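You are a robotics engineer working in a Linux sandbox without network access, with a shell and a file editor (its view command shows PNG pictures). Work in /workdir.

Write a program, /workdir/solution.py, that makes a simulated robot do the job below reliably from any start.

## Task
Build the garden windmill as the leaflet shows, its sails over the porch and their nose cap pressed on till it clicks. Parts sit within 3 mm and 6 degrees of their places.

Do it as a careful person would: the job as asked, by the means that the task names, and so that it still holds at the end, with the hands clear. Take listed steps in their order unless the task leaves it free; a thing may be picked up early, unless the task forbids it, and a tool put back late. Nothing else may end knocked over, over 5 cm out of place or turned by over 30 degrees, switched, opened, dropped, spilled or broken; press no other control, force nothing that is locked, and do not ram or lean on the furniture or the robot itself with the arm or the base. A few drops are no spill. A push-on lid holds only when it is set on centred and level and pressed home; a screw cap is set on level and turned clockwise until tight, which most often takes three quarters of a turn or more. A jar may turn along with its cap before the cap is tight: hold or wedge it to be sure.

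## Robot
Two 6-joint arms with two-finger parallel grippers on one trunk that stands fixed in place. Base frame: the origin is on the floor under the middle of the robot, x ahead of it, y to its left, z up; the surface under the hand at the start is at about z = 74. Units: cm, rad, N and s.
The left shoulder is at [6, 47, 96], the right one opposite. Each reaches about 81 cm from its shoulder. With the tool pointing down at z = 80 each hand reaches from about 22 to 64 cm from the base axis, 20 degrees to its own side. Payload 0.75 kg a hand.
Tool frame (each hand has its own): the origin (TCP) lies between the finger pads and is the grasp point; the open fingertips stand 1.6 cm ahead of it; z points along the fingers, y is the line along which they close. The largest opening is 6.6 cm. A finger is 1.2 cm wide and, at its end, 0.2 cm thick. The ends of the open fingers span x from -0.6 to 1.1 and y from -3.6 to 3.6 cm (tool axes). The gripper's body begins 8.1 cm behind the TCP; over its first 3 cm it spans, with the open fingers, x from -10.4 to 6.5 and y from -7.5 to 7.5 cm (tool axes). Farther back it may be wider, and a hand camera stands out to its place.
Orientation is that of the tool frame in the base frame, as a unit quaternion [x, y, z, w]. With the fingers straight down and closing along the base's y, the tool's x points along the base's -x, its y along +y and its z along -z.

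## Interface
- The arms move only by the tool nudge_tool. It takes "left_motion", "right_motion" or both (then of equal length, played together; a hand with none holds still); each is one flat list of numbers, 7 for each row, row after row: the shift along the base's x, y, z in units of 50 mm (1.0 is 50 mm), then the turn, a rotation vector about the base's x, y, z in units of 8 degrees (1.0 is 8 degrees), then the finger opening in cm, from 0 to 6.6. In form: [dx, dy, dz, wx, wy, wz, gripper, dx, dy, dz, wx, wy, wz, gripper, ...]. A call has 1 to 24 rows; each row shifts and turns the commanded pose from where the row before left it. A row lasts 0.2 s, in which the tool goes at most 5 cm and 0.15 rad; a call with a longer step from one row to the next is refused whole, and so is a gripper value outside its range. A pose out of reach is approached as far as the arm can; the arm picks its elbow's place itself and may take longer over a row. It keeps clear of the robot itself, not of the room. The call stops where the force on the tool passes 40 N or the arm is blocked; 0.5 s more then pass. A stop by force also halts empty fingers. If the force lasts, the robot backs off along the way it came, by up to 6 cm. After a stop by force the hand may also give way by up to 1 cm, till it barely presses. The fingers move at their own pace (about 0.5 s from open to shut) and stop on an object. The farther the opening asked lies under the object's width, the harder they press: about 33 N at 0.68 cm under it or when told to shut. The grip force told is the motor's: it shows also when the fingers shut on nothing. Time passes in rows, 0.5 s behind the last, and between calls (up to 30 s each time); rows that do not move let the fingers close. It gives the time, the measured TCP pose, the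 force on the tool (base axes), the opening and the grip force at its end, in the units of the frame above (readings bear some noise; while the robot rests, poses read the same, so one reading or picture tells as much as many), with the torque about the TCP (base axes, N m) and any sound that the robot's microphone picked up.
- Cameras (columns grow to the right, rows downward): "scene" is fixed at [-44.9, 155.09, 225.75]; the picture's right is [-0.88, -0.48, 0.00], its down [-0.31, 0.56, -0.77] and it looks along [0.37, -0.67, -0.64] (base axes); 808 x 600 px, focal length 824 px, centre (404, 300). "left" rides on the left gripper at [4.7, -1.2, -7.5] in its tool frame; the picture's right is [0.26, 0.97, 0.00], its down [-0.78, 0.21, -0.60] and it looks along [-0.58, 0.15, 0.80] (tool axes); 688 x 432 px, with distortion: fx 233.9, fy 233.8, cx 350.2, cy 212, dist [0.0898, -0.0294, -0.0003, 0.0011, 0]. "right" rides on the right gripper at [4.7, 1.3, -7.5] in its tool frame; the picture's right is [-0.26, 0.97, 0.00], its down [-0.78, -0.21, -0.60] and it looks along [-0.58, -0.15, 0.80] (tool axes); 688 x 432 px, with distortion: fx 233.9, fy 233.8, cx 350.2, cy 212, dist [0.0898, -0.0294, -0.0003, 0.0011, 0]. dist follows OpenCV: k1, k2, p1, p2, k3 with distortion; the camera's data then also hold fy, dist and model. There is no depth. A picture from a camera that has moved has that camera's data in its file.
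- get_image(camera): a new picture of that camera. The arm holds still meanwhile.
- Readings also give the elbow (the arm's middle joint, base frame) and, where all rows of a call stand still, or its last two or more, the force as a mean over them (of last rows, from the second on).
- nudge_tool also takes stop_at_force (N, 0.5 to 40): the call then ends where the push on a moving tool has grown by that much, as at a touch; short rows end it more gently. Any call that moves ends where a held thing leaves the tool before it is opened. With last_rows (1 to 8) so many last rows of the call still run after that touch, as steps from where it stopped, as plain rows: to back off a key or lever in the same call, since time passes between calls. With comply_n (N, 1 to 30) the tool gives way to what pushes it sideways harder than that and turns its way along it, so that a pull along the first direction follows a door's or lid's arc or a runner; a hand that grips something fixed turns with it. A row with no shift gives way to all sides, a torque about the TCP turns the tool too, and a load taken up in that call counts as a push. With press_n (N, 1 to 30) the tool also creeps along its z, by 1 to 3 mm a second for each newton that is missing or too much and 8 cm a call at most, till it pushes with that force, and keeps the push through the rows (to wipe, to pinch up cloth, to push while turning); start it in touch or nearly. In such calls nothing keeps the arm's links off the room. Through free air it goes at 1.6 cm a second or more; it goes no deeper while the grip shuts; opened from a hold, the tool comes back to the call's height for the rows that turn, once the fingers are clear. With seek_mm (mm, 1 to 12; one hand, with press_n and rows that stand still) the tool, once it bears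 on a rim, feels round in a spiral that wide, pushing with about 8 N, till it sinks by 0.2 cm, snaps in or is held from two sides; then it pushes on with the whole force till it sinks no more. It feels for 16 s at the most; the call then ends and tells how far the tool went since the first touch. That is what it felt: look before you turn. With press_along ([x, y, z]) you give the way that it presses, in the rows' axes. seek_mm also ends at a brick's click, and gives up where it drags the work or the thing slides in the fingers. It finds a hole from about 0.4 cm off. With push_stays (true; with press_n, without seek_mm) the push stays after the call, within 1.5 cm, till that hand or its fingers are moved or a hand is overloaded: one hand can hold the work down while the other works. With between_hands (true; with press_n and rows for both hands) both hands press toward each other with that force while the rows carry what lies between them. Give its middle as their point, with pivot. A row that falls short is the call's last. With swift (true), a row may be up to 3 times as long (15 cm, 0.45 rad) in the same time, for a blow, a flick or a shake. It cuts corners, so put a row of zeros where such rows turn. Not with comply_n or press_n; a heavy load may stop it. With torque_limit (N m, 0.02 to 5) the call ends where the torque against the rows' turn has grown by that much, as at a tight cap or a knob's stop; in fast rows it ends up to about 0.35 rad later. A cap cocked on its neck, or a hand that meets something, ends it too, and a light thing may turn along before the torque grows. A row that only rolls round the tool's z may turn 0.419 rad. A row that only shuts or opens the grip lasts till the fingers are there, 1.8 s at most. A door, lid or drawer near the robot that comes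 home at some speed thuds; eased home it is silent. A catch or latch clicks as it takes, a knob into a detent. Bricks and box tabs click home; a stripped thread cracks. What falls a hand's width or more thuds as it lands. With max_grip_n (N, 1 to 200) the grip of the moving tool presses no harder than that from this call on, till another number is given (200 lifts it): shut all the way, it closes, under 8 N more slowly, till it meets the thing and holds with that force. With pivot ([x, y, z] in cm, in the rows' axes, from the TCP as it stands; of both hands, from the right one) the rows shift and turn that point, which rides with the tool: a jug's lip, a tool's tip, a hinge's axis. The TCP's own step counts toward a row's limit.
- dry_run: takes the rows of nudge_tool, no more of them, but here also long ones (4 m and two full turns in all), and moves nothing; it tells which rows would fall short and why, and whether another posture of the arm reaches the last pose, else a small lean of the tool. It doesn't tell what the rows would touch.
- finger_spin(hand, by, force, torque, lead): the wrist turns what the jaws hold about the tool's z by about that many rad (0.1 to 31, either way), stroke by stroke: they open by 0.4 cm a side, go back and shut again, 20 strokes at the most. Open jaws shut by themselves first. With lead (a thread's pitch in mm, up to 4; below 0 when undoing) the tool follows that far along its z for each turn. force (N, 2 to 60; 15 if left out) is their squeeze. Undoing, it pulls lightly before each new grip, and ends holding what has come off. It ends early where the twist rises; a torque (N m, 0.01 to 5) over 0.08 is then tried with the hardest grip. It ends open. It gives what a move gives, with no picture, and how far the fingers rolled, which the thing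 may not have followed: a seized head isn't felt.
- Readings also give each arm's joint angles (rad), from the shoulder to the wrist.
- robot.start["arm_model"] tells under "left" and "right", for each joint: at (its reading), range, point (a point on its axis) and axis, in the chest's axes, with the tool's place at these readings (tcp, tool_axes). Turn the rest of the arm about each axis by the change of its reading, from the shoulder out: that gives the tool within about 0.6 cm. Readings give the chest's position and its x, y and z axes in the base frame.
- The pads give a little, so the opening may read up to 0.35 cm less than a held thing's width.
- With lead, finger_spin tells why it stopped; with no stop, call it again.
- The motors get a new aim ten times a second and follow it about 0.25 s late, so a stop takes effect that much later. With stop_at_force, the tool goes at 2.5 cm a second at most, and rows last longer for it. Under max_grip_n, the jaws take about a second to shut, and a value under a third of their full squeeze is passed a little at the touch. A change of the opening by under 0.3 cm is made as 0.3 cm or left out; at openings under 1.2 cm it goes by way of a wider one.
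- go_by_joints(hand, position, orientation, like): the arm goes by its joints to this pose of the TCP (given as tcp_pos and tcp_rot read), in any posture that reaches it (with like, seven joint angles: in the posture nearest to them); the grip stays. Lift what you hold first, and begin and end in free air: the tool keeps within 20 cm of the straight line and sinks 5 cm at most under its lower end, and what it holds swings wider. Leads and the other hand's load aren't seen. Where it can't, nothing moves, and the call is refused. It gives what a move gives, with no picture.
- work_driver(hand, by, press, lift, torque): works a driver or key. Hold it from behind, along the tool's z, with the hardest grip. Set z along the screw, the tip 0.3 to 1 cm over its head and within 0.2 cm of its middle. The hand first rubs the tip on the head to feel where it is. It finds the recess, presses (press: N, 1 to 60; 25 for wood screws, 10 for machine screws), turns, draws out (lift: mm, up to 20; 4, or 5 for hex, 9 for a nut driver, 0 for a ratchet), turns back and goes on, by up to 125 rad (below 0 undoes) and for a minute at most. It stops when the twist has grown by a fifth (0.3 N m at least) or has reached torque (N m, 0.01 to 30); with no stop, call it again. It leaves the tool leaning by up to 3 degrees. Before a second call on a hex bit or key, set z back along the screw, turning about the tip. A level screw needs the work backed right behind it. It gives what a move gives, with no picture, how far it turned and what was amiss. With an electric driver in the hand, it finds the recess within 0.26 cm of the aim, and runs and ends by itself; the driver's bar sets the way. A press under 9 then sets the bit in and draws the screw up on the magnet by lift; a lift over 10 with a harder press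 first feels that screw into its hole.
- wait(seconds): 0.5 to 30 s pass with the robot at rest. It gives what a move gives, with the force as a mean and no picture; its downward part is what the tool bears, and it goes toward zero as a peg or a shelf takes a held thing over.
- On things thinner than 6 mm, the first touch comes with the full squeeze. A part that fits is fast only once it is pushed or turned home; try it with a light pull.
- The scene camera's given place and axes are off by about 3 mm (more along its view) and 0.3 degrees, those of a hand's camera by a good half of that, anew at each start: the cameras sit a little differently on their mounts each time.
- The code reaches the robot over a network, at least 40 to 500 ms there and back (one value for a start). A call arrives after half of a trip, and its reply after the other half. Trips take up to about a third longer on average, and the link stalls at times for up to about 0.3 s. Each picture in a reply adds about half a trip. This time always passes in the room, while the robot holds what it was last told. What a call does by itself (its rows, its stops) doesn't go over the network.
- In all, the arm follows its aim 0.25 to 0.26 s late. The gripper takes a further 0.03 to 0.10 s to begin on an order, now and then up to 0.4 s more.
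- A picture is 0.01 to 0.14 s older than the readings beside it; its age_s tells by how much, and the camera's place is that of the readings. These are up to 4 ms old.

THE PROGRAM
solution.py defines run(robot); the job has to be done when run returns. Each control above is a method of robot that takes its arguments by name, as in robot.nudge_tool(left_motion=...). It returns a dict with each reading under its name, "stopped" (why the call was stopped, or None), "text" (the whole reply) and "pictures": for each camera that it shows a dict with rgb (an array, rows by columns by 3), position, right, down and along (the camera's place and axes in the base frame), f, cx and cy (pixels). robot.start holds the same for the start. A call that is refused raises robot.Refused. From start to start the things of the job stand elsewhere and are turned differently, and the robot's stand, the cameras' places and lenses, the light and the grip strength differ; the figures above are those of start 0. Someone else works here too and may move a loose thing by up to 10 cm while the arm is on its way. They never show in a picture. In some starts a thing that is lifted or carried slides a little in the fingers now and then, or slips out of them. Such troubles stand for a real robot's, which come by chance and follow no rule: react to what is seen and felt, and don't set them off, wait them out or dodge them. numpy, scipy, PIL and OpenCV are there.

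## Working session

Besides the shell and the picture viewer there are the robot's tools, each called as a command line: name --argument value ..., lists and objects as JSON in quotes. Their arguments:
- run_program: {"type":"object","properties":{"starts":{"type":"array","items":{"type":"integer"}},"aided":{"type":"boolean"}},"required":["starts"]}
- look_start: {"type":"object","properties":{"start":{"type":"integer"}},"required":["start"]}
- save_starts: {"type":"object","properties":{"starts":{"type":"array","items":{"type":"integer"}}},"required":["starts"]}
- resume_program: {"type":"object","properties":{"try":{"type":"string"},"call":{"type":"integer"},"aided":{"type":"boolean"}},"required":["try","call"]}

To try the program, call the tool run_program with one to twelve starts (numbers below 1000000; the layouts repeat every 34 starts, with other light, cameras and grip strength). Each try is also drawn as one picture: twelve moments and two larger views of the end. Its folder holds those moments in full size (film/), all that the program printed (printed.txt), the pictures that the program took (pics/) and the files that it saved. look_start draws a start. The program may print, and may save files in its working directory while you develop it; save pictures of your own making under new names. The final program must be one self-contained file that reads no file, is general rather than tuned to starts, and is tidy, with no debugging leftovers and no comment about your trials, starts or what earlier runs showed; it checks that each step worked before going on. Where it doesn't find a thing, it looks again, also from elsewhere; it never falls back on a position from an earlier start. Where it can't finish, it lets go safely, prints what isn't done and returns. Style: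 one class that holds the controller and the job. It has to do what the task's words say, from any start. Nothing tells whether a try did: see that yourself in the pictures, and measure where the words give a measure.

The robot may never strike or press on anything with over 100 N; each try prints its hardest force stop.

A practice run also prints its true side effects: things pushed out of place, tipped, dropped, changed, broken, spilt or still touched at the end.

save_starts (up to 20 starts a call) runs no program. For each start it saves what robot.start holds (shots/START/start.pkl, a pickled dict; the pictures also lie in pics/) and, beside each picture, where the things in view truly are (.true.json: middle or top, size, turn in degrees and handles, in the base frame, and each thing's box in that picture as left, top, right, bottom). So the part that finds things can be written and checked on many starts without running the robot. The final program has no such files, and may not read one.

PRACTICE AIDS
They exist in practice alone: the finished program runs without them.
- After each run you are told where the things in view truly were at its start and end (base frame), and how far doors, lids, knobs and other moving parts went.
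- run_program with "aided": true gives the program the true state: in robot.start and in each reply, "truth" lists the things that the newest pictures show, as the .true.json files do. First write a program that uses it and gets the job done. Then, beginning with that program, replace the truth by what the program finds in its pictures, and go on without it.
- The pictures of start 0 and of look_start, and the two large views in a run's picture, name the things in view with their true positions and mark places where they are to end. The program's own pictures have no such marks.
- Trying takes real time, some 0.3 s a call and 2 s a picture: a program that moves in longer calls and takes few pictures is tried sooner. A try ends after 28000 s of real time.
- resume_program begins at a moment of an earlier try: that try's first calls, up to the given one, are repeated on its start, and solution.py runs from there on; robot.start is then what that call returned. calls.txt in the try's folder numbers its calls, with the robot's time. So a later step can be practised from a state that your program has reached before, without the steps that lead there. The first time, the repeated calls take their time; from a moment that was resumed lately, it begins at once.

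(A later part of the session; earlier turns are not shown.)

```bash
cd /workdir && cat src/e_belief.py
```

```text
# ---------------------------------------------------------------- the job

def seat_on(base, pose, rim, lead=np.eye(4), aside=(0, 0), yields=False, play=(0.025, 0.025, 0.015, 0.002, 0.002, 0.012)):
    """A part's place on another.

    The part comes in against the z of `lead`, which are axes on it, from a start that may lie aside, and may first
    touch `rim` short of its place. A base that yields tips under a light push. `play` is how loosely the part sits.
    """
    return Bag(on=base, pose=pose, rim=rim, lead=lead, start=np.r_[aside, rim + 2], yields=yields, play=play)


def spot_at(pose):
    return seat_on(None, pose, 0.1, level_axes(pose), play=(0.3, 0.3, 0.02, 0.002, 0.002, 0.05))


STOREYS = ["large", "medium", "small"]
SAILS = ["cream", "red"]
FIXTURES = ["rack", "block", "leaflet"]
FITTINGS = ["porch", "finial"] + RAILINGS
STEPS = ["porch", "deck"] + RAILINGS + STOREYS + ["floor", "shaft", "roof", "cream", "red", "nose", "finial"]
SEATS = dict(
    porch=seat_on("foot", move(0, -5.775, 1.42), 0.5, aside=(0, -1.8), play=(0.05, 0.05, 0.015, 0.002, 0.002, 0.025)),
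    deck=seat_on("foot", move(z=5.8), 1.4), large=seat_on("deck", move(z=1.8), 1.4),
    medium=seat_on("large", move(z=4.4), 1.4), small=seat_on("medium", move(z=4.2), 1.4),
    floor=seat_on("small", move(z=4.0), 1.4),
    shaft=seat_on("floor", move(0, 2.85, 2.6) @ spin(X, np.pi / 2), 0.8, move(0, -0.8, 3.5) @ spin(X, -np.pi / 2),
                  play=(0.05, 0.05, 0.02, 0.006, 0.01, 0.015)),
    roof=seat_on("floor", move(z=1.8), 1.6, play=(0.06, 0.06, 0.02, 0.003, 0.003, 0.012)),
    cream=seat_on("shaft", move(z=7.6), 3.3, yields=True, play=(0.03, 0.03, 0.08, 0.03, 0.03, 0.03)),
    red=seat_on("shaft", upright(0, 0, 8.8, np.pi / 2), 2.1, yields=True, play=(0.03, 0.03, 0.08, 0.03, 0.03, 0.04)),
    finial=seat_on("roof", move(0, -0.1, 3.0), 1.1, play=(0.05, 0.05, 0.03, 0.03, 0.03, 0.03)),
    nose=seat_on("shaft", move(z=10.0), 0.9, yields=True, play=(0.03, 0.03, 0.05, 0.02, 0.02, 0.02)),
    **{name: seat_on("deck", spin(Z, k * np.pi / 4) @ move(0, -7.7, 0.8), 0.77, yields=True,
                     play=(0.025, 0.025, 0.015, 0.02, 0.002, 0.008)) for k, name in enumerate(RAILINGS)})
HOLDERS = dict(
    shaft=seat_on("block", move(z=0.6), 2.6, play=(0.05, 0.05, 0.02, 0.01, 0.01, 0.02)),
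    finial=seat_on("block", move(0, -5.5, 0.9), 1.1, play=(0.05, 0.05, 0.03, 0.03, 0.03, 0.03)),
    **{name: seat_on("rack", place, 0.7, play=(0.05, 0.03, 0.02, 0.01, 0.005, 0.01))
       for name, place in zip(RAILINGS, RACK_PLACES)})
LOOKALIKES = dict(foot=4, deck=2, porch=2, floor=2, roof=2, large=2, medium=2, small=2)
SEARCH_ORDER = ["red", "leaflet", "deck", "rack", "cream", "floor", *STOREYS, "roof", "block", "porch", "finial", "nose"]
OUTLOOKS = ((30, 13, -15, -5), (40, 13, -15, 4), (50, 14, -18, 17), (52, 38, -15, 15), (42, 42, -15, 3), (30, 42, -15, -5))
YARD = solid_set([(lathe(12, (21, 0), (21, 9)), "slab")], 50)
SCRAPE = np.array([1, 1, 8])
DRAG = 8.0
PATIENCE = 8
FOUND = 0.25
SURE = 0.47
DETOUR = 2.0
STAND_OFF = 3.5
LIFT = 3.5
SLIP = (0.3, 0.03, 0.3, 0.03, 0.15, 0.02)
NUDGE = (0.5, 0.5, 0.02, 0.002, 0.002, 0.12)
JOLT = (0.4, 0.4, 0.3, 0.08, 0.08, 0.1)

ARM_DOUBTS = dict(base=(0.35, 0.35, 0.35, 0.007, 0.007, 0.007), offsets=(0.015, 0.015, 0.015, 0.045, 0.04, 0.045),
                  mount=(0.17, 0.17, 0.35, 0.003, 0.003, 0.003), sway=(0.025, 0.025, 0.025, 0.002, 0.002, 0.002))
ON_TABLE = (1.5, 1.5, 0.02, 0.002, 0.002, 0.2)


class Windmill:
    """The controller and the job."""

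    def __init__(self, robot):
        self.robot = robot
        self.random = np.random.default_rng(0)
        self.parts, self.arms, self.reversible, self.table = {}, {}, {}, None
        self.unsure, self.failures, self.reviewed, self.sited, self.snapped = [], [], None, False, False
        names = [(hand, kind) for hand in HANDS for kind in ARM_DOUBTS] + ["foot"] + STEPS + FIXTURES
        self.slots = {name: slice(6 * k, 6 * k + 6) for k, name in enumerate(names)}
        self.doubt = np.zeros((6 * len(names), 6 * len(names)))
        for hand in HANDS:
            joints = np.delete(robot.start["arm_model"][hand]["at"], 2) * JOINT_SIGNS[hand]
            mount = inv(SHOULDERS[hand] @ joint_frames(joints)[-1]) @ camera_pose(robot.start["pictures"][hand])
            self.arms[hand] = Bag(base=SHOULDERS[hand], offsets=np.zeros(6), mount=mount, sway=np.eye(4),
                                  told_mount=mount, joints=joints, aim=joints, in_step=False, parked=False,
                                  opening=WIDEST, width=WIDEST, load=None, grip=None, origin=None, push=np.zeros(6))
        self.doubt_arms()

    # ------------------------------------------------------------ what is believed to be where

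    def doubt_arms(self):
        for hand in HANDS:
            for kind, spread in ARM_DOUBTS.items():
                self.tie((hand, kind), np.diag(np.square(spread)))

    def tie(self, name, noise, source=None):
        """Makes the error of a state that of `source`, a linear map of all errors, plus noise."""
        slot = self.slots[name]
        source = np.zeros((6, len(self.doubt))) if source is None else source
        shared = source @ self.doubt
        self.doubt[slot], self.doubt[:, slot] = shared, shared.T
        self.doubt[slot, slot] = shared @ source.T + noise

    def loosen(self, name, spread, axes=np.eye(4)):
        """Allows that a part, with what rests on it, has moved by about this much, in axes given from its own."""
        root = np.zeros((len(self.doubt), 6))
        for other in self.pile(name):
            root[self.slots[other]] = adjoint(inv(self.pose_of(other)) @ self.pose_of(name) @ axes) * spread
        self.doubt += root @ root.T

    def pile(self, name):
        """A part and all that rests on it."""
        return [name] + [top for other, part in self.parts.items() if part.on == name for top in self.pile(other)]

    def pass_to(self, name, hand):
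        """Takes a part to ride with this hand from now on, or with none."""
        part, pose, motion = self.parts[name], self.pose_of(name), self.part_motion(name)
        self.arms[hand or part.hand].load = hand and name
        if hand:
            pose, motion = inv(self.camera(hand)) @ pose, motion - self.hand_motion(hand, pose)
            part.on = part.seat = None
        part.pose, part.hand = pose, hand
        self.tie(name, 0, motion)

    def enter(self, name, pose, spread, on=None, axes=np.eye(4)):
        """Takes a part to be at this pose, resting on another part or else on the table."""
        source = adjoint(inv(pose) @ self.pose_of(on)) @ self.part_motion(on) if on else None
        self.parts[name] = Bag(model=MODELS[name], pose=pose, hand=None, on=on, seat=None)
        self.tie(name, 0, source)
        self.loosen(name, spread, axes)

    def set_down(self, name, pose, spread):
        """Takes a part to rest at about this pose, on the table or on or against a pair of sails that lies there."""
        corners = apply(pose, MODELS[name].corners)
        sole = corners[corners[:, Z] < corners[:, Z].min() + 0.05]
        on, level, heights = None, 0, np.array([0.39, 0.6, 1.2])
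        for sails in self.parts.keys() & SAILS if name in ("finial", "nose") else ():
            probes = np.r_[sole.mean(0)[:2], TABLE - 0.1] + np.outer(heights, UP)
            away = distance_to(MODELS[sails].bulk, apply(inv(self.pose_of(sails)), probes))
            if away.min() < 1.5:
                on, level = sails, max(level, *heights * (away < 0.05))
        self.enter(name, shifted(pose, (TABLE + level - sole[:, Z].min()) * UP),
                   (spread, spread, 0.2 if on else 0.02, 0.002, 0.002, 0.08), axes=inv(pose) @ move(*sole.mean(0)))
        self.parts[name].on = on

    def chain(self, name):
        """A part and those that bear it, as far as they sit in seats."""
        return [name] + (self.chain(self.parts[name].on) if self.parts[name].seat else [])

    def seat(self, name, seat, spread=None):
        """Takes a part to sit in a seat, as loosely as that lets it."""
        self.enter(name, self.seat_pose(seat), spread or seat.play, seat.on, seat.lead)
        self.parts[name].seat = seat if seat.on else None

    def mounted(self, name):
        return name in self.parts and self.parts[name].seat is SEATS.get(name, False)

    def settle(self):
        """Takes the parts of the mill to have sunk back into their seats after a touch."""
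        for name in self.pile("foot")[1:]:
            if self.parts[name].seat:
                self.seat(name, self.parts[name].seat)

    def seat_pose(self, seat):
        return self.pose_of(seat.on) @ seat.pose if seat.on else seat.pose

    def entry(self, seat):
        """Axes at the end of a part's way into a seat; z points back along that way."""
        return self.seat_pose(seat) @ seat.lead

    def off_seat(self, name, seat):
        """The twist by which a part lies off a seat, in the axes of its entry."""
        return untwist(inv(self.entry(seat)) @ self.pose_of(name) @ seat.lead)

    def entered(self, name, seat):
        """Whether a part is at least part of the way into a seat."""
        off = self.off_seat(name, seat)
        return length(off[:2]) < 0.5 and length(off[3:]) < 0.2 and -0.5 < off[Z] < seat.rim + 0.4

    def upset_of(self, name):
        """The part at the bottom of those that bear this one, and how it may have been disturbed."""
        base = self.chain(name)[-1]
        return {base: (JOLT if self.parts[base].on else NUDGE, level_axes(self.pose_of(base)))}

    def set_joints(self, hand, joints):
        """Notes a new posture; the part of the arm's error that depends on posture fades with the change."""
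        arm, slot = self.arms[hand], self.slots[hand, "sway"]
        kept = np.exp(-length(joints - arm.joints) / 0.6)
        arm.joints, arm.sway = joints, twist(kept * untwist(arm.sway))
        self.tie((hand, "sway"), (1 - kept ** 2) * np.diag(np.square(ARM_DOUBTS["sway"])),
                 kept * np.eye(len(self.doubt))[slot])

    def tool(self, hand, joints=None):
        arm = self.arms[hand]
        return arm.base @ joint_frames((arm.joints if joints is None else joints) + arm.offsets)[-1] @ arm.sway

    def camera(self, hand, joints=None):
        return self.tool(hand, joints) @ self.arms[hand].mount

    def joints_for(self, hand, tool):
        arm = self.arms[hand]
        return solve_joints(inv(arm.base) @ tool @ inv(arm.sway)) - arm.offsets

    def pose_of(self, name):
        """A part's pose in the base frame; that of a held part is kept from the hand's camera."""
        part = self.parts[name]
        return self.camera(part.hand) @ part.pose if part.hand else part.pose

    def hand_motion(self, hand, pose):
        """How all errors move a pose that rides with the hand's camera, in that pose's axes."""
        arm, motion, into = self.arms[hand], np.zeros((6, len(self.doubt))), inv(pose)
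        for kind, axes in (("base", arm.base), ("sway", self.tool(hand)), ("mount", self.camera(hand))):
            motion[:, self.slots[hand, kind]] = adjoint(into @ axes)
        motion[:, self.slots[hand, "offsets"]] = joint_motion(arm.joints + arm.offsets, inv(arm.base) @ pose)
        return motion

    def part_motion(self, name):
        """How all errors move a part, in its own axes."""
        hand = self.parts[name].hand
        motion = self.hand_motion(hand, self.pose_of(name)) if hand else np.zeros((6, len(self.doubt)))
        motion[:, self.slots[name]] = np.eye(6)
        return motion

    def correct(self, motion, information, pull):
        """The Kalman update for evidence about the twist that `motion` maps the errors to."""
        shared = self.doubt @ motion.T
        gain = shared @ inv(np.eye(len(motion)) + information @ motion @ shared)
        self.doubt -= gain @ information @ shared.T
        self.doubt = (self.doubt + self.doubt.T) / 2
        steps = (gain @ pull).reshape(-1, 6)
        for name, step, change in zip(self.slots, steps, twist(steps)):
            if name in self.parts:
                self.parts[name].pose = self.parts[name].pose @ change
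            elif isinstance(name, tuple):
                arm, kind = vars(self.arms[name[0]]), name[1]
                arm[kind] = arm[kind] + step if kind == "offsets" else arm[kind] @ change

    # ------------------------------------------------------------ seeing

    def snap(self, hand):
        """A new picture from a hand's camera, with the fingers masked."""
        arm = self.arms[hand]
        view = develop(self.robot.get_image(camera=hand)["pictures"][hand])
        self.set_joints(hand, solve_joints(inv(SHOULDERS[hand]) @ view.pose @ inv(arm.told_mount)))
        view.hand, view.joints, view.pose, view.whole = hand, arm.joints, self.camera(hand), view.free.copy()
        view.jaws, arm.view = self.jaws(view.pose), view
        for corners in (FINGER, KNUCKLE):
            for jaw in np.split(jaw_points(corners, arm.width), 2):
                blank_out(view, view.free, apply(inv(arm.mount), jaw), 5)
        return view

    def jaws(self, camera):
        """All four fingers as bodies, in a camera's axes."""
        return [(JAW, inv(camera) @ self.tool(hand) @ np.diag([1, side, 1, 1]) @ move(y=arm.width / 2))
                for hand, arm in self.arms.items() for side in (1, -1)]

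    def recall(self, view):
        """Puts the belief about an arm into the posture in which it took this picture."""
        self.set_joints(view.hand, view.joints)
        view.pose = self.camera(view.hand)

    def scene(self, view, thing, pose, but=None):
        """A thing at this pose and, behind it in the list, the parts that may overlap it in the picture."""
        into = inv(view.pose)
        bodies = [(thing, into @ pose)]
        bodies += [(part.model, into @ self.pose_of(name)) for name, part in self.parts.items() if name != but]
        bodies += view.jaws
        boxes = [project(view, apply(at, solids.corners)) for solids, at in bodies]
        return [body for body, corners in zip(bodies, boxes)
                if (corners.min(0) <= boxes[0].max(0)).all() and (corners.max(0) >= boxes[0].min(0)).all()]

    def scene_of(self, view, name):
        return self.scene(view, MODELS[name], self.pose_of(name), name)

    def observe(self, view, name, guess=None, upset=None):
        """Fits a part to a picture and, if it is found there, learns from it. Gives the fit or None.

        An upset is a spread and axes by which the part may have moved; it counts if the picture clearly says so.
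        """
        view.pose, pose = self.camera(view.hand), self.pose_of(name)
        if self.parts[name].hand == view.hand:
            view = changed(view, free=view.whole)
        motion = self.part_motion(name) - self.hand_motion(view.hand, pose)
        noise = self.fit_noise(view, self.parts[name].model, pose)
        spread, bodies = motion @ self.doubt @ motion.T + noise, self.scene_of(view, name)
        if guess is None:
            fit = fit_body(view, bodies, spread, self.random)
        else:
            fit = fit_body(view, [(self.parts[name].model, guess)], 100 * noise, self.random)
            fit.pull += fit.information @ untwist(inv(pose) @ view.pose @ guess)
        moved, first = 0, fit
        for scale in (0.3, 1, 1) if upset else ():
            root = adjoint(upset[1]) * upset[0] * scale
            other = fit_body(view, bodies, spread + root @ root.T, self.random)
            if other and other.quality > 0.32 and (not fit or support(other) > 1.25 * support(fit) + 2):
                fit, moved = other, scale
        part = self.parts[name]
        if upset and (part.hand or part.on) and fit and fit.quality <= FOUND:
            jump = far_fit(view, bodies, spread, upset, 2 * fit.quality * support(fit) + 10, self.random)
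            if jump is not None:
                self.trace("jump", name, untwist(inv(upset[1]) @ jump @ upset[1]))
                part.pose = part.pose @ jump
                self.loosen(name, np.multiply(upset[0], 2), inv(jump) @ upset[1])
                return self.observe(view, name)
        if moved:
            self.trace("upset", name, moved, fit.step, support(fit), first and support(first))
            self.loosen(name, np.multiply(upset[0], moved), upset[1])
        if fit:
            fit.found = fit.quality > FOUND
            if fit.found:
                damping = inv(np.eye(6) + fit.information @ noise)
                self.correct(motion, damping @ fit.information, damping @ fit.pull)
        return fit

    def look(self, hand, **upsets):
        """Takes a picture and learns from every part in it, the largest first and those that may have moved last."""
        view, ranks = self.snap(hand), {}
        for name, part in self.parts.items():
            points = apply(inv(view.pose) @ self.pose_of(name), part.model.bulk.points)
            pixels = project(view, points)
            pixels = pixels[lookup(view.whole if part.hand else view.free, pixels) > 0]
            if len(pixels) > 2 and name != "leaflet" and length(points).min() < 45:
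                ranks[name] = bool(upsets.keys() & self.chain(name)), name not in upsets, -length(np.ptp(pixels, axis=0))
        view.fits = {name: self.observe(view, name, upset=upsets.get(name)) for name in sorted(ranks, key=ranks.get)}
        view.found = [name for name, fit in view.fits.items() if fit and fit.found]
        return view

    def pin(self, motion, off, spread):
        """Learns that a twist, believed to be `off`, is in fact nil within this spread."""
        information = np.diag(np.power(spread, -2.0))
        self.correct(motion, information, -information @ off)

    @staticmethod
    def fit_noise(view, thing, pose):
        """The error that a fit keeps however many edges it has, from blur and flaws of the model."""
        sight = place_of(inv(pose) @ view.pose) - thing.middle
        across = 0.004 + 0.1 * length(sight) / view.f
        noise = np.diag(np.repeat([across ** 2, (0.001 + 0.7 * across / thing.radius) ** 2], 3))
        noise[:3, :3] += np.outer(sight, sight) * (0.7 * across / thing.radius) ** 2
        return adjoint(move(*thing.middle)) @ noise @ adjoint(move(*thing.middle)).T

    def mark_claimed(self, views, under=()):
        """Marks what known parts account for; those named as `under` count as ground to stand on."""
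        for view in views:
            view.pose, view.unclaimed, view.ground = self.camera(view.hand, view.joints), view.free.copy(), view.wood.copy()
            for name, part in self.parts.items():
                mask = np.ones_like(view.free) if name in under else view.unclaimed
                for corners, _ in part.model.bulk.shapes:
                    blank_out(view, mask, apply(inv(view.pose) @ self.pose_of(name), corners), 1)
                for paint in np.unique(part.model.paints, axis=0) if name in under else ():
                    like = likeness(view, view.tone[mask == 0], paint, np.float32(1))
                    view.ground[mask == 0] = np.maximum(view.ground[mask == 0], like)

    def on_table(self, points, margin=0.5):
        return (np.abs(apply(inv(self.table), points)) < TABLE_HALF - margin)[..., :2].all(-1)

    def locate(self, views, thing, allowed, rests=(np.eye(4),), slack=1.5):
        """The best place for a thing by colours and edges, or None if there is no good one."""
        best = None
        for rest in rests:
            for rank, found in enumerate(search(views, thing, rest, self.random, allowed)):
                if rank >= (4 if best and best.merit > SURE else 10):
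                    break
                root = adjoint(inv(rest)) * (0.3, 0.3, 0.15, 0.01, 0.01, 0.02 + 0.2 / thing.radius) * slack
                fits = [fit_body(view, self.scene(view, thing, found.pose), root @ root.T, self.random)
                        for view in found.views if found.score > 0.01]
                found.fits, found.rest = [fit for fit in fits if fit], rest
                if found.fits:
                    counts = np.array([len(fit.weights) for fit in found.fits])
                    found.quality = counts @ [fit.quality for fit in found.fits] / (20 + counts.sum())
                    found.merit = found.quality + 0.5 * found.score
                    self.trace("cand", thing.key, place_of(found.pose)[:2], yaw_of(found.pose) / DEG, found.score, found.quality, rest[Z, Z])
                    if found.merit > (best.merit if best else 0.27):
                        best = found
        if best:
            step = max(best.fits, key=lambda fit: fit.quality * fit.weights.sum()).step
            best.pose = standing(stance_of(best.pose @ twist(step) @ inv(best.rest))) @ best.rest
        return best

    def learn_from(self, views, names):
        """Learns from pictures of a round that the arms have just ended."""
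        for view in views:
            self.recall(view)
            for name in names:
                self.observe(view, name)
        for view in views:
            self.recall(self.arms[view.hand].view)

    def face_right_way(self, views, name):
        """Turns the belief about a nearly symmetric part the way the colours say, and notes if they leave doubt."""
        turns = LOOKALIKES[name]
        ways, misses = spin(Z, np.arange(turns) * 2 * np.pi / (turns * MODELS[name].turns)), 0
        for view in views:
            view.pose = self.camera(view.hand, view.joints)
            (thing, pose), *others = self.scene_of(view, name)
            misses += mismatches(view, [[(thing, pose @ way)] + others for way in ways], apply(pose, thing.corners))
        self.relabel(name, ways[misses.argmin()])
        self.reversible[name] = np.diff(np.sort(misses))[0] < 90
        self.trace("facing", name, misses - misses.min())

    def relabel(self, name, turn):
        """Gives a part new axes, as where a turn leaves it the same."""
        self.parts[name].pose = self.parts[name].pose @ turn
        self.tie(name, 0, adjoint(inv(turn)) @ np.eye(len(self.doubt))[self.slots[name]])

    def anchor_cameras(self, views):
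        """Finds the foot with each hand's camera, which sets the arms' geometry roughly right."""
        self.mark_claimed(views)
        sightings = []
        for hand in HANDS:
            finds = [self.locate([view], MODELS["foot"], ahead, slack=3) for view in views if view.hand == hand]
            found = max(filter(None, finds), key=lambda found: found.merit * len(found.fits[0].weights) ** 0.3)
            sightings.append((found.views[0], inv(found.views[0].pose) @ found.pose))
        pose = sightings[0][0].pose @ sightings[0][1]
        for _ in range(2):
            self.doubt_arms()
            self.enter("foot", standing(stance_of(pose)), np.multiply(ON_TABLE, (4, 4, 1, 1, 1, 1)))
            for view, seen in sightings:
                self.recall(view)
                quarters = round((yaw_of(pose) - yaw_of(view.pose @ seen)) / (np.pi / 2))
                self.observe(view, "foot", seen @ spin(Z, quarters * np.pi / 2))
            self.learn_from(views, ["foot"])
            pose = self.pose_of("foot")
        self.mark_claimed(views)
        self.table = find_table(views)

    def discover(self, views, name, allowed):
        """Looks for a thing in the pictures and enters it anew, with whatever sits on it."""
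        seats = {other: seat for other, seat in HOLDERS.items() if seat.on == name and other != "finial"}
        known = dict(self.parts)
        if name in known:
            seats = {other: known[other].seat for other in self.pile(name)[1:] if self.chain(other)[-1] == name}
        self.parts = {other: part for other, part in known.items() if other not in (name, *seats)}
        self.mark_claimed(views, under=SAILS if name in ("finial", "nose") else ())
        found = self.locate(views, laden(name, seats), allowed, [np.eye(4), *TOPPLED.get(name, [])],
                            6 if name == "leaflet" else 1.5)
        self.parts = known
        if found:
            self.set_down(name, found.pose, 3 if name == "leaflet" else 0.3)
            if name in LOOKALIKES and not seats:
                self.face_right_way(found.views, name)
            for other, seat in seats.items():
                self.seat(other, seat)
            self.learn_from(found.views, [name, *seats])
        return found

    def trace(self, *what):
        pass
```

```bash
cd /workdir && cat src/f_motion.py src/g_plan.py
```

```text
    # ------------------------------------------------------------ moving

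    def note(self, reply):
        """Takes in the readings of a reply; the TCP's place refines the rounded joint angles."""
        for hand, arm in self.arms.items():
            joints = np.delete(reply[f"{hand}_joint angles"], 2) * JOINT_SIGNS[hand]
            tcp = place_of(joint_frames(joints)[-1])
            rest = reply[f"{hand}_tcp_pos"] - place_of(SHOULDERS[hand]) - tcp
            self.set_joints(hand, joints + np.linalg.pinv(joint_motion(joints, move(*tcp))[:3]) @ rest)
            arm.width = reply[f"{hand}_grip_width"]
            self.snapped |= arm.load == "nose" and any(sound in reply["text"] for sound in ("snap", "click"))
        return reply

    def aims(self, hand, joints, ways):
        arm = self.arms[hand]
        return aims_for(joints, ways, arm.push + (0, 0, self.parts[arm.load].model.weight if arm.load else 0, 0, 0, 0))

    def check_move(self, hands, reply):
        """Raises if a move was cut short, or if something holds a hand back that isn't meant to push."""
        if reply["stopped"] or any("out of reach" in key for key in reply):
            for arm in self.arms.values():
                arm.aim, arm.in_step = arm.joints, False
            raise RuntimeError(f"the move was cut short ({reply['stopped'] or 'out of reach'})")
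        for hand in hands:
            arm = self.arms[hand]
            due = np.clip(arm.joints, *(arm.joints + arm.aim - self.aims(hand, arm.joints, way) for way in (1, -1)))
            if length(place_of(self.tool(hand, due) - self.tool(hand))) > 1.5 and not arm.push.any():
                arm.in_step = False
                raise RuntimeError(f"the {hand} hand has met something")
        return reply

    def drive(self, **aims):
        """Sends the aims of one arm's joints, or of both arms', as rows."""
        tracks = {hand: np.vstack([self.arms[hand].aim, rows]) for hand, rows in aims.items()}
        cuts = np.ceil(np.max([strides(track, 4.5, 0.14) for track in tracks.values()], axis=0) + 1e-9)
        times = np.cumsum(np.r_[0, np.repeat(1 / cuts, cuts.astype(int))])
        for first in range(0, len(times) - 1, 24):
            orders = {}
            for hand, track in tracks.items():
                track = resample(track, np.arange(len(track)), times[first:first + 25])
                shifts, turns = tool_steps(track)
                self.arms[hand].aim = track[-1]
                rows = np.c_[shifts / 5, turns / (8 * DEG), np.full(len(shifts), self.arms[hand].opening)]
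                orders[f"{hand}_motion"] = rows.ravel().tolist()
            reply = self.check_move(aims, self.note(self.robot.nudge_tool(**orders)))
        return reply

    def set_aim(self, hand, aim):
        """Sets the aims of the joints exactly, or by rows where the robot declines that."""
        pose, arm = SHOULDERS[hand] @ joint_frames(aim)[-1], self.arms[hand]
        try:
            reply = self.note(self.robot.go_by_joints(
                hand=hand, position=place_of(pose).tolist(), orientation=Rotation.from_matrix(pose[:3, :3]).as_quat().tolist(),
                like=np.insert(aim * JOINT_SIGNS[hand], 2, 0).tolist()))
        except self.robot.Refused as why:
            self.trace("refused", why)
            return self.drive(**{hand: [aim]})
        arm.aim, arm.in_step = aim, True
        return self.check_move([hand], reply)

    def set_jaws(self, hand, opening):
        arm = self.arms[hand]
        if opening != arm.opening:
            arm.opening = opening
            self.drive(**{hand: [arm.aim]})

    def posture(self, hand, tool):
        joints = self.joints_for(hand, tool)
        if np.min(joint_room(joints)) < -0.1:
            raise RuntimeError("a pose is out of reach")
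        return joints

    def follow(self, hand, postures, pace):
        """Goes through these postures at so many cm a row, starting and ending gently."""
        arm = self.arms[hand]
        if not arm.in_step:
            self.set_aim(hand, self.aims(hand, arm.joints, 0))
        track = np.vstack([arm.joints, postures])
        marks = np.cumsum(np.r_[0, strides(track, pace, 0.13) + 1e-9])
        speeds = np.ones(int(marks[-1]) + 2)
        speeds[[0, -1]] = 0.5
        track = resample(track, marks, np.cumsum(np.r_[0, speeds]) * marks[-1] / speeds.sum())
        ways = np.clip(np.diff(track, axis=0) / 0.0005, -1, 1)
        arm.parked = False
        return self.drive(**{hand: self.aims(hand, track, np.vstack([0.8 * ways[0], ways]))})

    def glide(self, hand, tool, pace=1.0):
        """Takes the tool straight to this pose."""
        start = self.tool(hand) @ PAD
        way = start @ twist(np.linspace(0, untwist(inv(start) @ tool @ PAD), 13)[1:]) @ inv(PAD)
        return self.follow(hand, self.posture(hand, way), pace)

    def edge_to(self, hand, joints, straight=False):
        """A short, exact move. To go straight after a turn of direction, it first takes up the friction."""
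        start = self.arms[hand].joints
        ways = np.clip((joints - start) / 0.001, -1, 1)
        if straight:
            self.set_aim(hand, self.aims(hand, start, 0.7 * ways))
        return self.set_aim(hand, self.aims(hand, joints, ways))

    def poise(self, hand, tool, back):
        """Brings the tool exactly to a pose in free air, every joint coming from the side that `back` lies on."""
        goal = self.posture(hand, tool)
        away = self.posture(hand, shifted(tool, back)) - goal
        self.edge_to(hand, goal + np.copysign(np.maximum(np.abs(away), RUN_UP), away))
        self.edge_to(hand, goal)

    # ------------------------------------------------------------ planning

    def obstacles(self, but=()):
        return [(part.model.bulk, self.pose_of(name)) for name, part in self.parts.items() if name not in but]

    def arm_balls(self, hand, postures, balls, told=False):
        """Centres, for each posture, and radii of the forearm's balls and of these, which ride with the tool.

        They are where they are believed to be, or where the robot's own readings tell.
        """
        arm = self.arms[hand]
        base, frames = (SHOULDERS[hand], joint_frames(postures)) if told else (arm.base, joint_frames(postures + arm.offsets))
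        centres = [apply(base @ frames[j], some[:, :3]) for j, some in ((3, FOREARM_BALLS), (5, balls))]
        return np.concatenate(centres, -2), np.r_[FOREARM_BALLS[:, 3], balls[:, 3]]

    def clearance(self, hand, postures, balls, obstacles, alone=False):
        """For each posture, how near the arm comes to the obstacles, the table, the robot's base or the other arm."""
        centres, radii = self.arm_balls(hand, postures, balls)
        gap = np.min([gaps(centres, radii, obstacles), (centres[..., Z] - radii).min(1) - TABLE,
                      gaps(*self.arm_balls(hand, postures, balls, True), [(PLATFORM, np.eye(4))])], axis=0)
        other = self.arms[OTHER[hand]]
        theirs = self.arm_balls(OTHER[hand], other.joints, np.vstack([HAND_BALLS, finger_balls(other.width)]))
        for centre, size in () if alone else zip(*theirs):
            near = length(centres[:, -1] - centre) < 35
            gap[near] = np.minimum(gap[near], (length(centres[near] - centre) - radii).min(1) - size - 0.5)
        return gap

    def body(self, hand):
        """The balls that stand for a hand and what it holds."""
        arm = self.arms[hand]
        if not arm.load:
            return hand_balls(max(arm.width, arm.opening))
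        return np.vstack([hand_balls(arm.width), load_balls(self.parts[arm.load].model, self.hold(hand))])

    def hold(self, hand):
        """The pose of the held part in the tool's axes."""
        return self.arms[hand].mount @ self.parts[self.arms[hand].load].pose

    def route(self, hand, goal):
        """Postures that lead to the goal well clear of everything; ways grow from both ends till two of them meet."""
        arm = self.arms[hand]
        balls, obstacles, ends = self.body(hand), self.obstacles([arm.load]), np.array([arm.joints, goal])
        places, least = place_of(self.tool(hand, ends)), self.clearance(hand, ends, balls, obstacles)

        def clear(start, end):
            track = np.linspace(start, end, int(strides(np.linspace(start, end, 9), 1, 0.07).sum()) + 2)
            away = np.maximum(length(place_of(self.tool(hand, track))[:, None] - places), length(track[:, None] - ends) / 0.1)
            needed = np.minimum(np.interp(attempt, (60, 400), (1.8, 0.8)), (least - 0.3 + away / (4 + attempt / 8)).min(1))
            return all((self.clearance(hand, track[some], balls, obstacles) > needed[some]).all()
                       for some in (np.s_[::-6], np.s_[:]))

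        ways = [[end[None]] for end in ends]
        for attempt in range(1000):
            ours, theirs = ways[attempt % 2], ways[1 - attempt % 2]
            way, daring = ours[self.random.integers(len(ours)) * (attempt > 8)], min(attempt // 9, 3)
            if attempt:
                tool, (rise, back, fold) = self.tool(hand, way[-1]), self.random.random(3)
                shift = UP * (16 * rise ** 2 if daring else 2.5 * attempt + 1)
                shift += daring * (self.random.normal(size=3) * (2, 2, 1) - 4 * back * tool[:3, Z])
                stop = self.joints_for(hand, shifted(tool, shift))
                if attempt > 60 and attempt % 4 > 1:
                    stop = way[-1] + self.random.normal(size=6) * self.random.random(6) * 0.4
                stop = np.clip(stop, JOINT_LOW, JOINT_HIGH)
                way = np.vstack([way, stop + (PARKED - stop) * fold ** 4 * (daring > 0)])
                if not clear(*way[-2:]):
                    continue
                ours.append(way)
            for other in sorted(theirs, key=lambda other: length(other[-1] - way[-1]))[:5]:
                if clear(way[-1], other[-1]):
                    stops = np.vstack([way, other[::-1]])[::-1 if attempt % 2 else 1]
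                    return resample(stops, np.arange(len(stops)), np.arange(8 * len(stops) - 7) / 8)
        raise RuntimeError("there is no clear way")

    def open_wide(self, hand, *postures):
        """Opens empty jaws, for the camera's sake, as far as they stay clear here and in these postures."""
        if not self.arms[hand].grip:
            postures, obstacles = np.array([self.arms[hand].joints, *postures]), self.obstacles()
            self.set_jaws(hand, max(np.linspace(WIDEST, 1.6, 6), key=lambda opening: min(
                0.8, *self.clearance(hand, postures, hand_balls(opening), obstacles))))

    def travel(self, hand, goal, pace=3.5):
        self.open_wide(hand, goal)
        self.follow(hand, self.route(hand, goal), pace)
        self.open_wide(hand)

    def park(self, hand):
        if not self.arms[hand].parked:
            self.travel(hand, PARKED)
            self.arms[hand].parked = True

    def viewpoints(self, hand, point, distance):
        """Clear postures in which the hand's camera has this point just beyond the fingertips."""
        heading, pitch, roll = np.mgrid[0:360:20, -20:90:20, -150:151:75].reshape(3, -1) * DEG
        tools = spin(Z, heading) @ spin(Y, np.pi - pitch) @ spin(Z, roll)
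        target = self.arms[hand].mount @ spin(X, 20 * DEG) @ move(z=distance)
        postures = self.joints_for(hand, shifted(tools, point - place_of(tools @ target)))
        postures = postures[joint_room(postures) > 0.1]
        return postures[self.clearance(hand, postures, hand_balls(WIDEST), self.obstacles()) > 2.5]

    def vantage(self, hand, point, names, but=(), sweep=np.zeros(3)):
        """The clear posture from which the hand's camera tells best where these parts are around a point, if any.

        It leaves the other hand and its load room to move by `sweep`.
        """
        postures = np.vstack([self.viewpoints(hand, point, distance) for distance in (14, 19, 26)])
        cameras, other = self.camera(hand, postures), self.arms[OTHER[hand]]
        sights = place_of(cameras) - point
        centres, radii = self.arm_balls(OTHER[hand], other.joints, HAND_BALLS)
        lines = point + np.linspace(0, 1, 12)[:, None, None, None] * sights[:, None]
        usable = (length(lines - centres) > radii + 1).all((0, 2)) & (unit(sights)[:, Z] > 0.25)
        for eye in but:
            usable &= unit(sights) @ unit(eye - point) < 0.85
        for share in (0.5, 1) if other.load and len(postures) else ():
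            nearer = self.joints_for(hand, shifted(self.tool(hand, postures), -share * sweep))
            usable &= self.clearance(hand, nearer, hand_balls(WIDEST), [(MODELS[other.load].bulk, self.pose_of(other.load))]) > 2
        best = Bag(doubt=np.inf, posture=None)
        for k in self.random.permutation(np.flatnonzero(usable))[:40]:
            view, doubt = changed(self.arms[hand].view, pose=cameras[k], jaws=self.jaws(cameras[k])), 0
            for name in names:
                pose = self.pose_of(name)
                motion = visible_edges(view, self.scene_of(view, name)).motion @ adjoint(inv(pose) @ move(*point))
                doubt += np.trace(inv(0.1 * motion.T @ motion + np.diag(np.repeat([0.3, 0.05], 3) ** -2))[:3, :3])
            doubt *= 1 + 0.2 * np.abs(postures[k] - self.arms[hand].joints).max()
            if doubt < best.doubt:
                best = Bag(doubt=doubt, posture=postures[k])
        return best.posture

    def strain(self, hand, tools, out, spare):
        """The cost of holding these tool poses and of leaving them by `out`.

        It is infinite beyond the joints' range, and where the arm hasn't so much reach to spare.
        """
        stations = np.array([tools, shifted(tools, out), drawn_back(tools, out, STAND_OFF)])
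        room = joint_room(self.joints_for(hand, stations)).min(0)
        left = REACH - length(place_of(stations @ inv(LINKS[5]) - self.arms[hand].base)).max(0)
        return np.where((room > 0.02) & (left > spare), 1.5 * (np.exp(-np.abs(room) / 0.15) + np.exp(-np.abs(left))), np.inf)

    def station(self, name, poses, out=LIFT * UP, costs=0, obstacles=None, spare=0):
        """Poses at which a part may be taken or left, with the cost of each hand's grips at each."""
        thing = MODELS[name]
        tools = poses[:, None] @ np.array([grip.pose for grip in thing.grips])
        table = np.array([self.strain(hand, tools, out, spare) for hand in HANDS]) + np.reshape(costs, (-1, 1))
        table += [grip.cost / 2 for grip in thing.grips]
        return Bag(thing=thing, poses=poses, out=out, spare=spare, tools=tools, table=table, tested=np.zeros(table.shape, bool),
                   obstacles=self.obstacles(self.pile(name)) if obstacles is None else obstacles)

    def source(self, name, skew=0):
        """The station where a part lies, to be gripped askew by this angle; after failures, chance has a say in the grip."""
        station = self.station(name, self.pose_of(name) @ MODELS[name].likes @ spin(Z, skew))
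        station.table += self.random.random((2, 1, len(station.thing.grips))) * 0.5 * self.failures.count(name)
        return station

    def goal(self, name, seats, costs=0):
        station = self.station(name, np.array([self.seat_pose(seat) for seat in seats]),
                               self.entry(seats[0])[:3, :3] @ seats[0].start, costs)
        station.seats = seats
        return station

    def has_room(self, station, side, number, grip):
        """Whether the hand can come to a grip at a station, shut and leave it; if not, that grip is struck."""
        tool, hand, thing = station.tools[number, grip], HANDS[side], station.thing
        if not station.tested[side, number, grip]:
            same = np.abs(station.tools - tool).max((2, 3)) < 0.01
            station.tested[side, same] = True
            postures = self.joints_for(hand, drawn_back(tool, station.out, np.array([0, 0.4, 1])[:, None] * STAND_OFF))
            tests = ((postures, thing.grips[grip].opening, [(thing.bulk, station.poses[number])]),
                     (postures[:1], thing.grips[grip].width + 0.4, []))
            if any(self.clearance(hand, some, hand_balls(opening, station.spare), station.obstacles + own, True).min() < 0.1
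                   for some, opening, own in tests):
                station.table[side, same] = np.inf
        return np.isfinite(station.table[side, number, grip])

    def choose(self, *stations):
        """The first leg of the cheapest way to carry a part from station to station, or None."""
        while True:
            legs, rest = [], 0
            for here, there in list(zip(stations, stations[1:]))[::-1]:
                arriving = there.table + np.reshape(rest, (-1, 1))
                leaving = here.table + arriving.min(1, keepdims=True)
                legs, rest = [(here, there, leaving, arriving)] + legs, leaving.min((0, 2))
            if np.isinf(rest.min()):
                return None
            number, stops = rest.argmin(), []
            for here, there, leaving, arriving in legs:
                side, grip = divmod(leaving[:, number].argmin(), leaving.shape[2])
                stops.append((here, side, number, grip))
                number = arriving[side, :, grip].argmin()
                stops.append((there, side, number, grip))
            if all(self.has_room(*stop) for stop in stops):
                (here, side, start, grip), (_, _, end, _) = stops[:2]
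                return Bag(cost=rest.min(), hand=HANDS[side], grip=here.thing.grips[grip], start=start, end=end)

    def free_spots(self, name, keep_off=()):
        """The station of the places where a part may wait: its holder, or clear spots of the table."""
        holders = [HOLDERS[name]] if name in HOLDERS else []
        holders += [SEATS[other] for other in RAILINGS if name in RAILINGS and not self.mounted(other)]
        holders = [changed(seat, pose=seat.pose @ like) for seat in holders for like in MODELS[name].likes]
        if name in RAILINGS or name == "shaft":
            return self.goal(name, holders)
        rest = TOPPLED[name][0] if holders else np.eye(4)
        poses = standing(self.random.uniform((22, -55, -np.pi), (64, 55, np.pi), (2500, 3)))
        balls = load_balls(MODELS[name], rest)
        balls = balls[np.unique((balls[:, :2] / 1.5).round(), axis=0, return_index=True)[1]]
        centres = apply(poses, balls[:, :3] * (1, 1, 0))
        gap = gaps(centres, balls[:, 3], self.obstacles([name]) + [(YARD, pose) for pose in (self.pose_of("foot"), *keep_off)], 5)
        clear = np.flatnonzero((gap > 1.8) & self.on_table(centres, 8 if holders else 3).all(1))[:300]
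        if not holders and not len(clear):
            raise RuntimeError(f"there is no room for the {name}")
        costs = 2 * np.exp(-gap[clear] / 2) + 0.01 * length(place_of(poses[clear] - self.pose_of(name)))
        return self.goal(name, holders + [spot_at(pose @ rest) for pose in poses[clear]], np.r_[[-3.0] * len(holders), costs])

    def backing(self, roof, obstacles, spare=0):
        """For each hand, the grip with which the other one can hold the cap against it, or None."""
        plans = []
        for side in range(2):
            station = self.station("cap", roof[None], obstacles=obstacles, spare=spare)
            station.table[side] = np.inf
            plans.append(self.choose(station, station))
        return plans

    def toil(self, foot, sources, spare, limit=np.inf, moved=()):
        """How awkward the building is with the foot within `spare` of this pose; the count ends past the limit."""
        poses, total = dict(foot=foot), 0
        for name in STEPS:
            poses[name] = poses[SEATS[name].on] @ SEATS[name].pose
        fixtures = self.obstacles(poses)
        for name, source in sources.items():
            seat, mill = SEATS[name], [(MODELS[other].bulk, poses[other]) for other in list(poses)[:STEPS.index(name) + 1]]
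            goal = self.station(name, poses[name][None], (poses[name] @ seat.lead)[:3, :3] @ seat.start, 0, fixtures + mill, spare)
            for side, plan in enumerate(self.backing(poses["roof"], fixtures + mill, spare) if name == "nose" else ()):
                goal.table[side] += plan.cost if plan else np.inf
            nearer = spare * unit(place_of(source.poses[0] - foot))
            source = changed(source, table=source.table.copy(), tested=source.tested & False,
                             obstacles=fixtures + [(bulk, shifted(pose, nearer)) for bulk, pose in mill])
            direct = name not in moved and self.choose(source, goal)
            if name == "deck":  # too wide to be passed from hand to hand on the crowded table
                goal.table[int(place_of(source.poses[0])[Y] > 0)] = np.inf
            plan = direct or (name in moved or name not in ("shaft", "finial")) and self.choose(goal, goal)
            total += plan.cost if plan else np.inf
            if plan and not direct and name not in moved:
                walled_in = np.isfinite(sources[name].table).any() and not self.choose(source, source)
                total += DETOUR * (8 if walled_in else 1)
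            if total >= limit:
                break
        return total

    def site(self):
        """The best place to build: the stances that lead the foot there, and the parts that lie in its way."""
        here = stance_of(self.pose_of("foot"))
        sources = {name: self.source(name) for name in sorted(STEPS, key=lambda name: len(MODELS[name].grips))}
        names = FIXTURES + [name for name in STEPS if not self.parts[name].seat]
        outlines = [apply(self.pose_of(name), MODELS[name].bulk.points) * (1, 1, 0) for name in names]
        outlines = [some[np.unique(some.round(), axis=0, return_index=True)[1]] for some in outlines]
        first, points = np.cumsum([0] + [len(some) for some in outlines[:-1]]), np.vstack(outlines)

        def room(stances):
            x, y, _ = np.abs(apply(inv(standing(stances)), points)).T
            return np.minimum.reduceat(np.maximum(x, y).min(1), first) - 7.5

        needed = np.minimum(room(here[None]) - 0.2, [4 if name == "finial" else 1.5 for name in names])
        best = Bag(cost=self.toil(standing(here), sources, 1.2), legs=[], way=[], blockers=[])
        moves = stance_change(here, np.mgrid[30:50:3, -28:18:3, -np.pi:np.pi:20 * DEG].reshape(3, -1).T)
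        efforts = 4 + 0.1 * length(moves * (1, 1, 5))
        for effort, change in sorted(zip(efforts, moves.tolist())):
            there, options = here + change, []
            if effort + 4 > best.cost or not self.on_table(there[None], 9):
                continue
            crowding = np.minimum.reduceat(length(points[:, :2] - there[:2]), first) < 12
            for legs in ([there], [np.r_[there[:2], here[2]], there], [np.r_[here[:2], there[2]], there]):
                way = resample([here, *legs], np.linspace(0, 1, len(legs) + 1), np.linspace(0, 1, 25))
                blockers = [name for name, hit, near in zip(names, room(way) < needed, crowding)
                            if hit or near and name in STEPS[2:]]
                if not set(blockers) & set(FIXTURES):
                    options.append(Bag(cost=effort + 0.3 * len(legs) + DETOUR * len(blockers), legs=legs,
                                       way=standing(way), blockers=blockers))
            option = min(options, key=lambda option: option.cost, default=best)
            if option.cost + 4 < best.cost:
                option.cost += self.toil(standing(there), sources, 2.5, best.cost - option.cost, option.blockers)
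                best = min(best, option, key=lambda option: option.cost)
        return best
```

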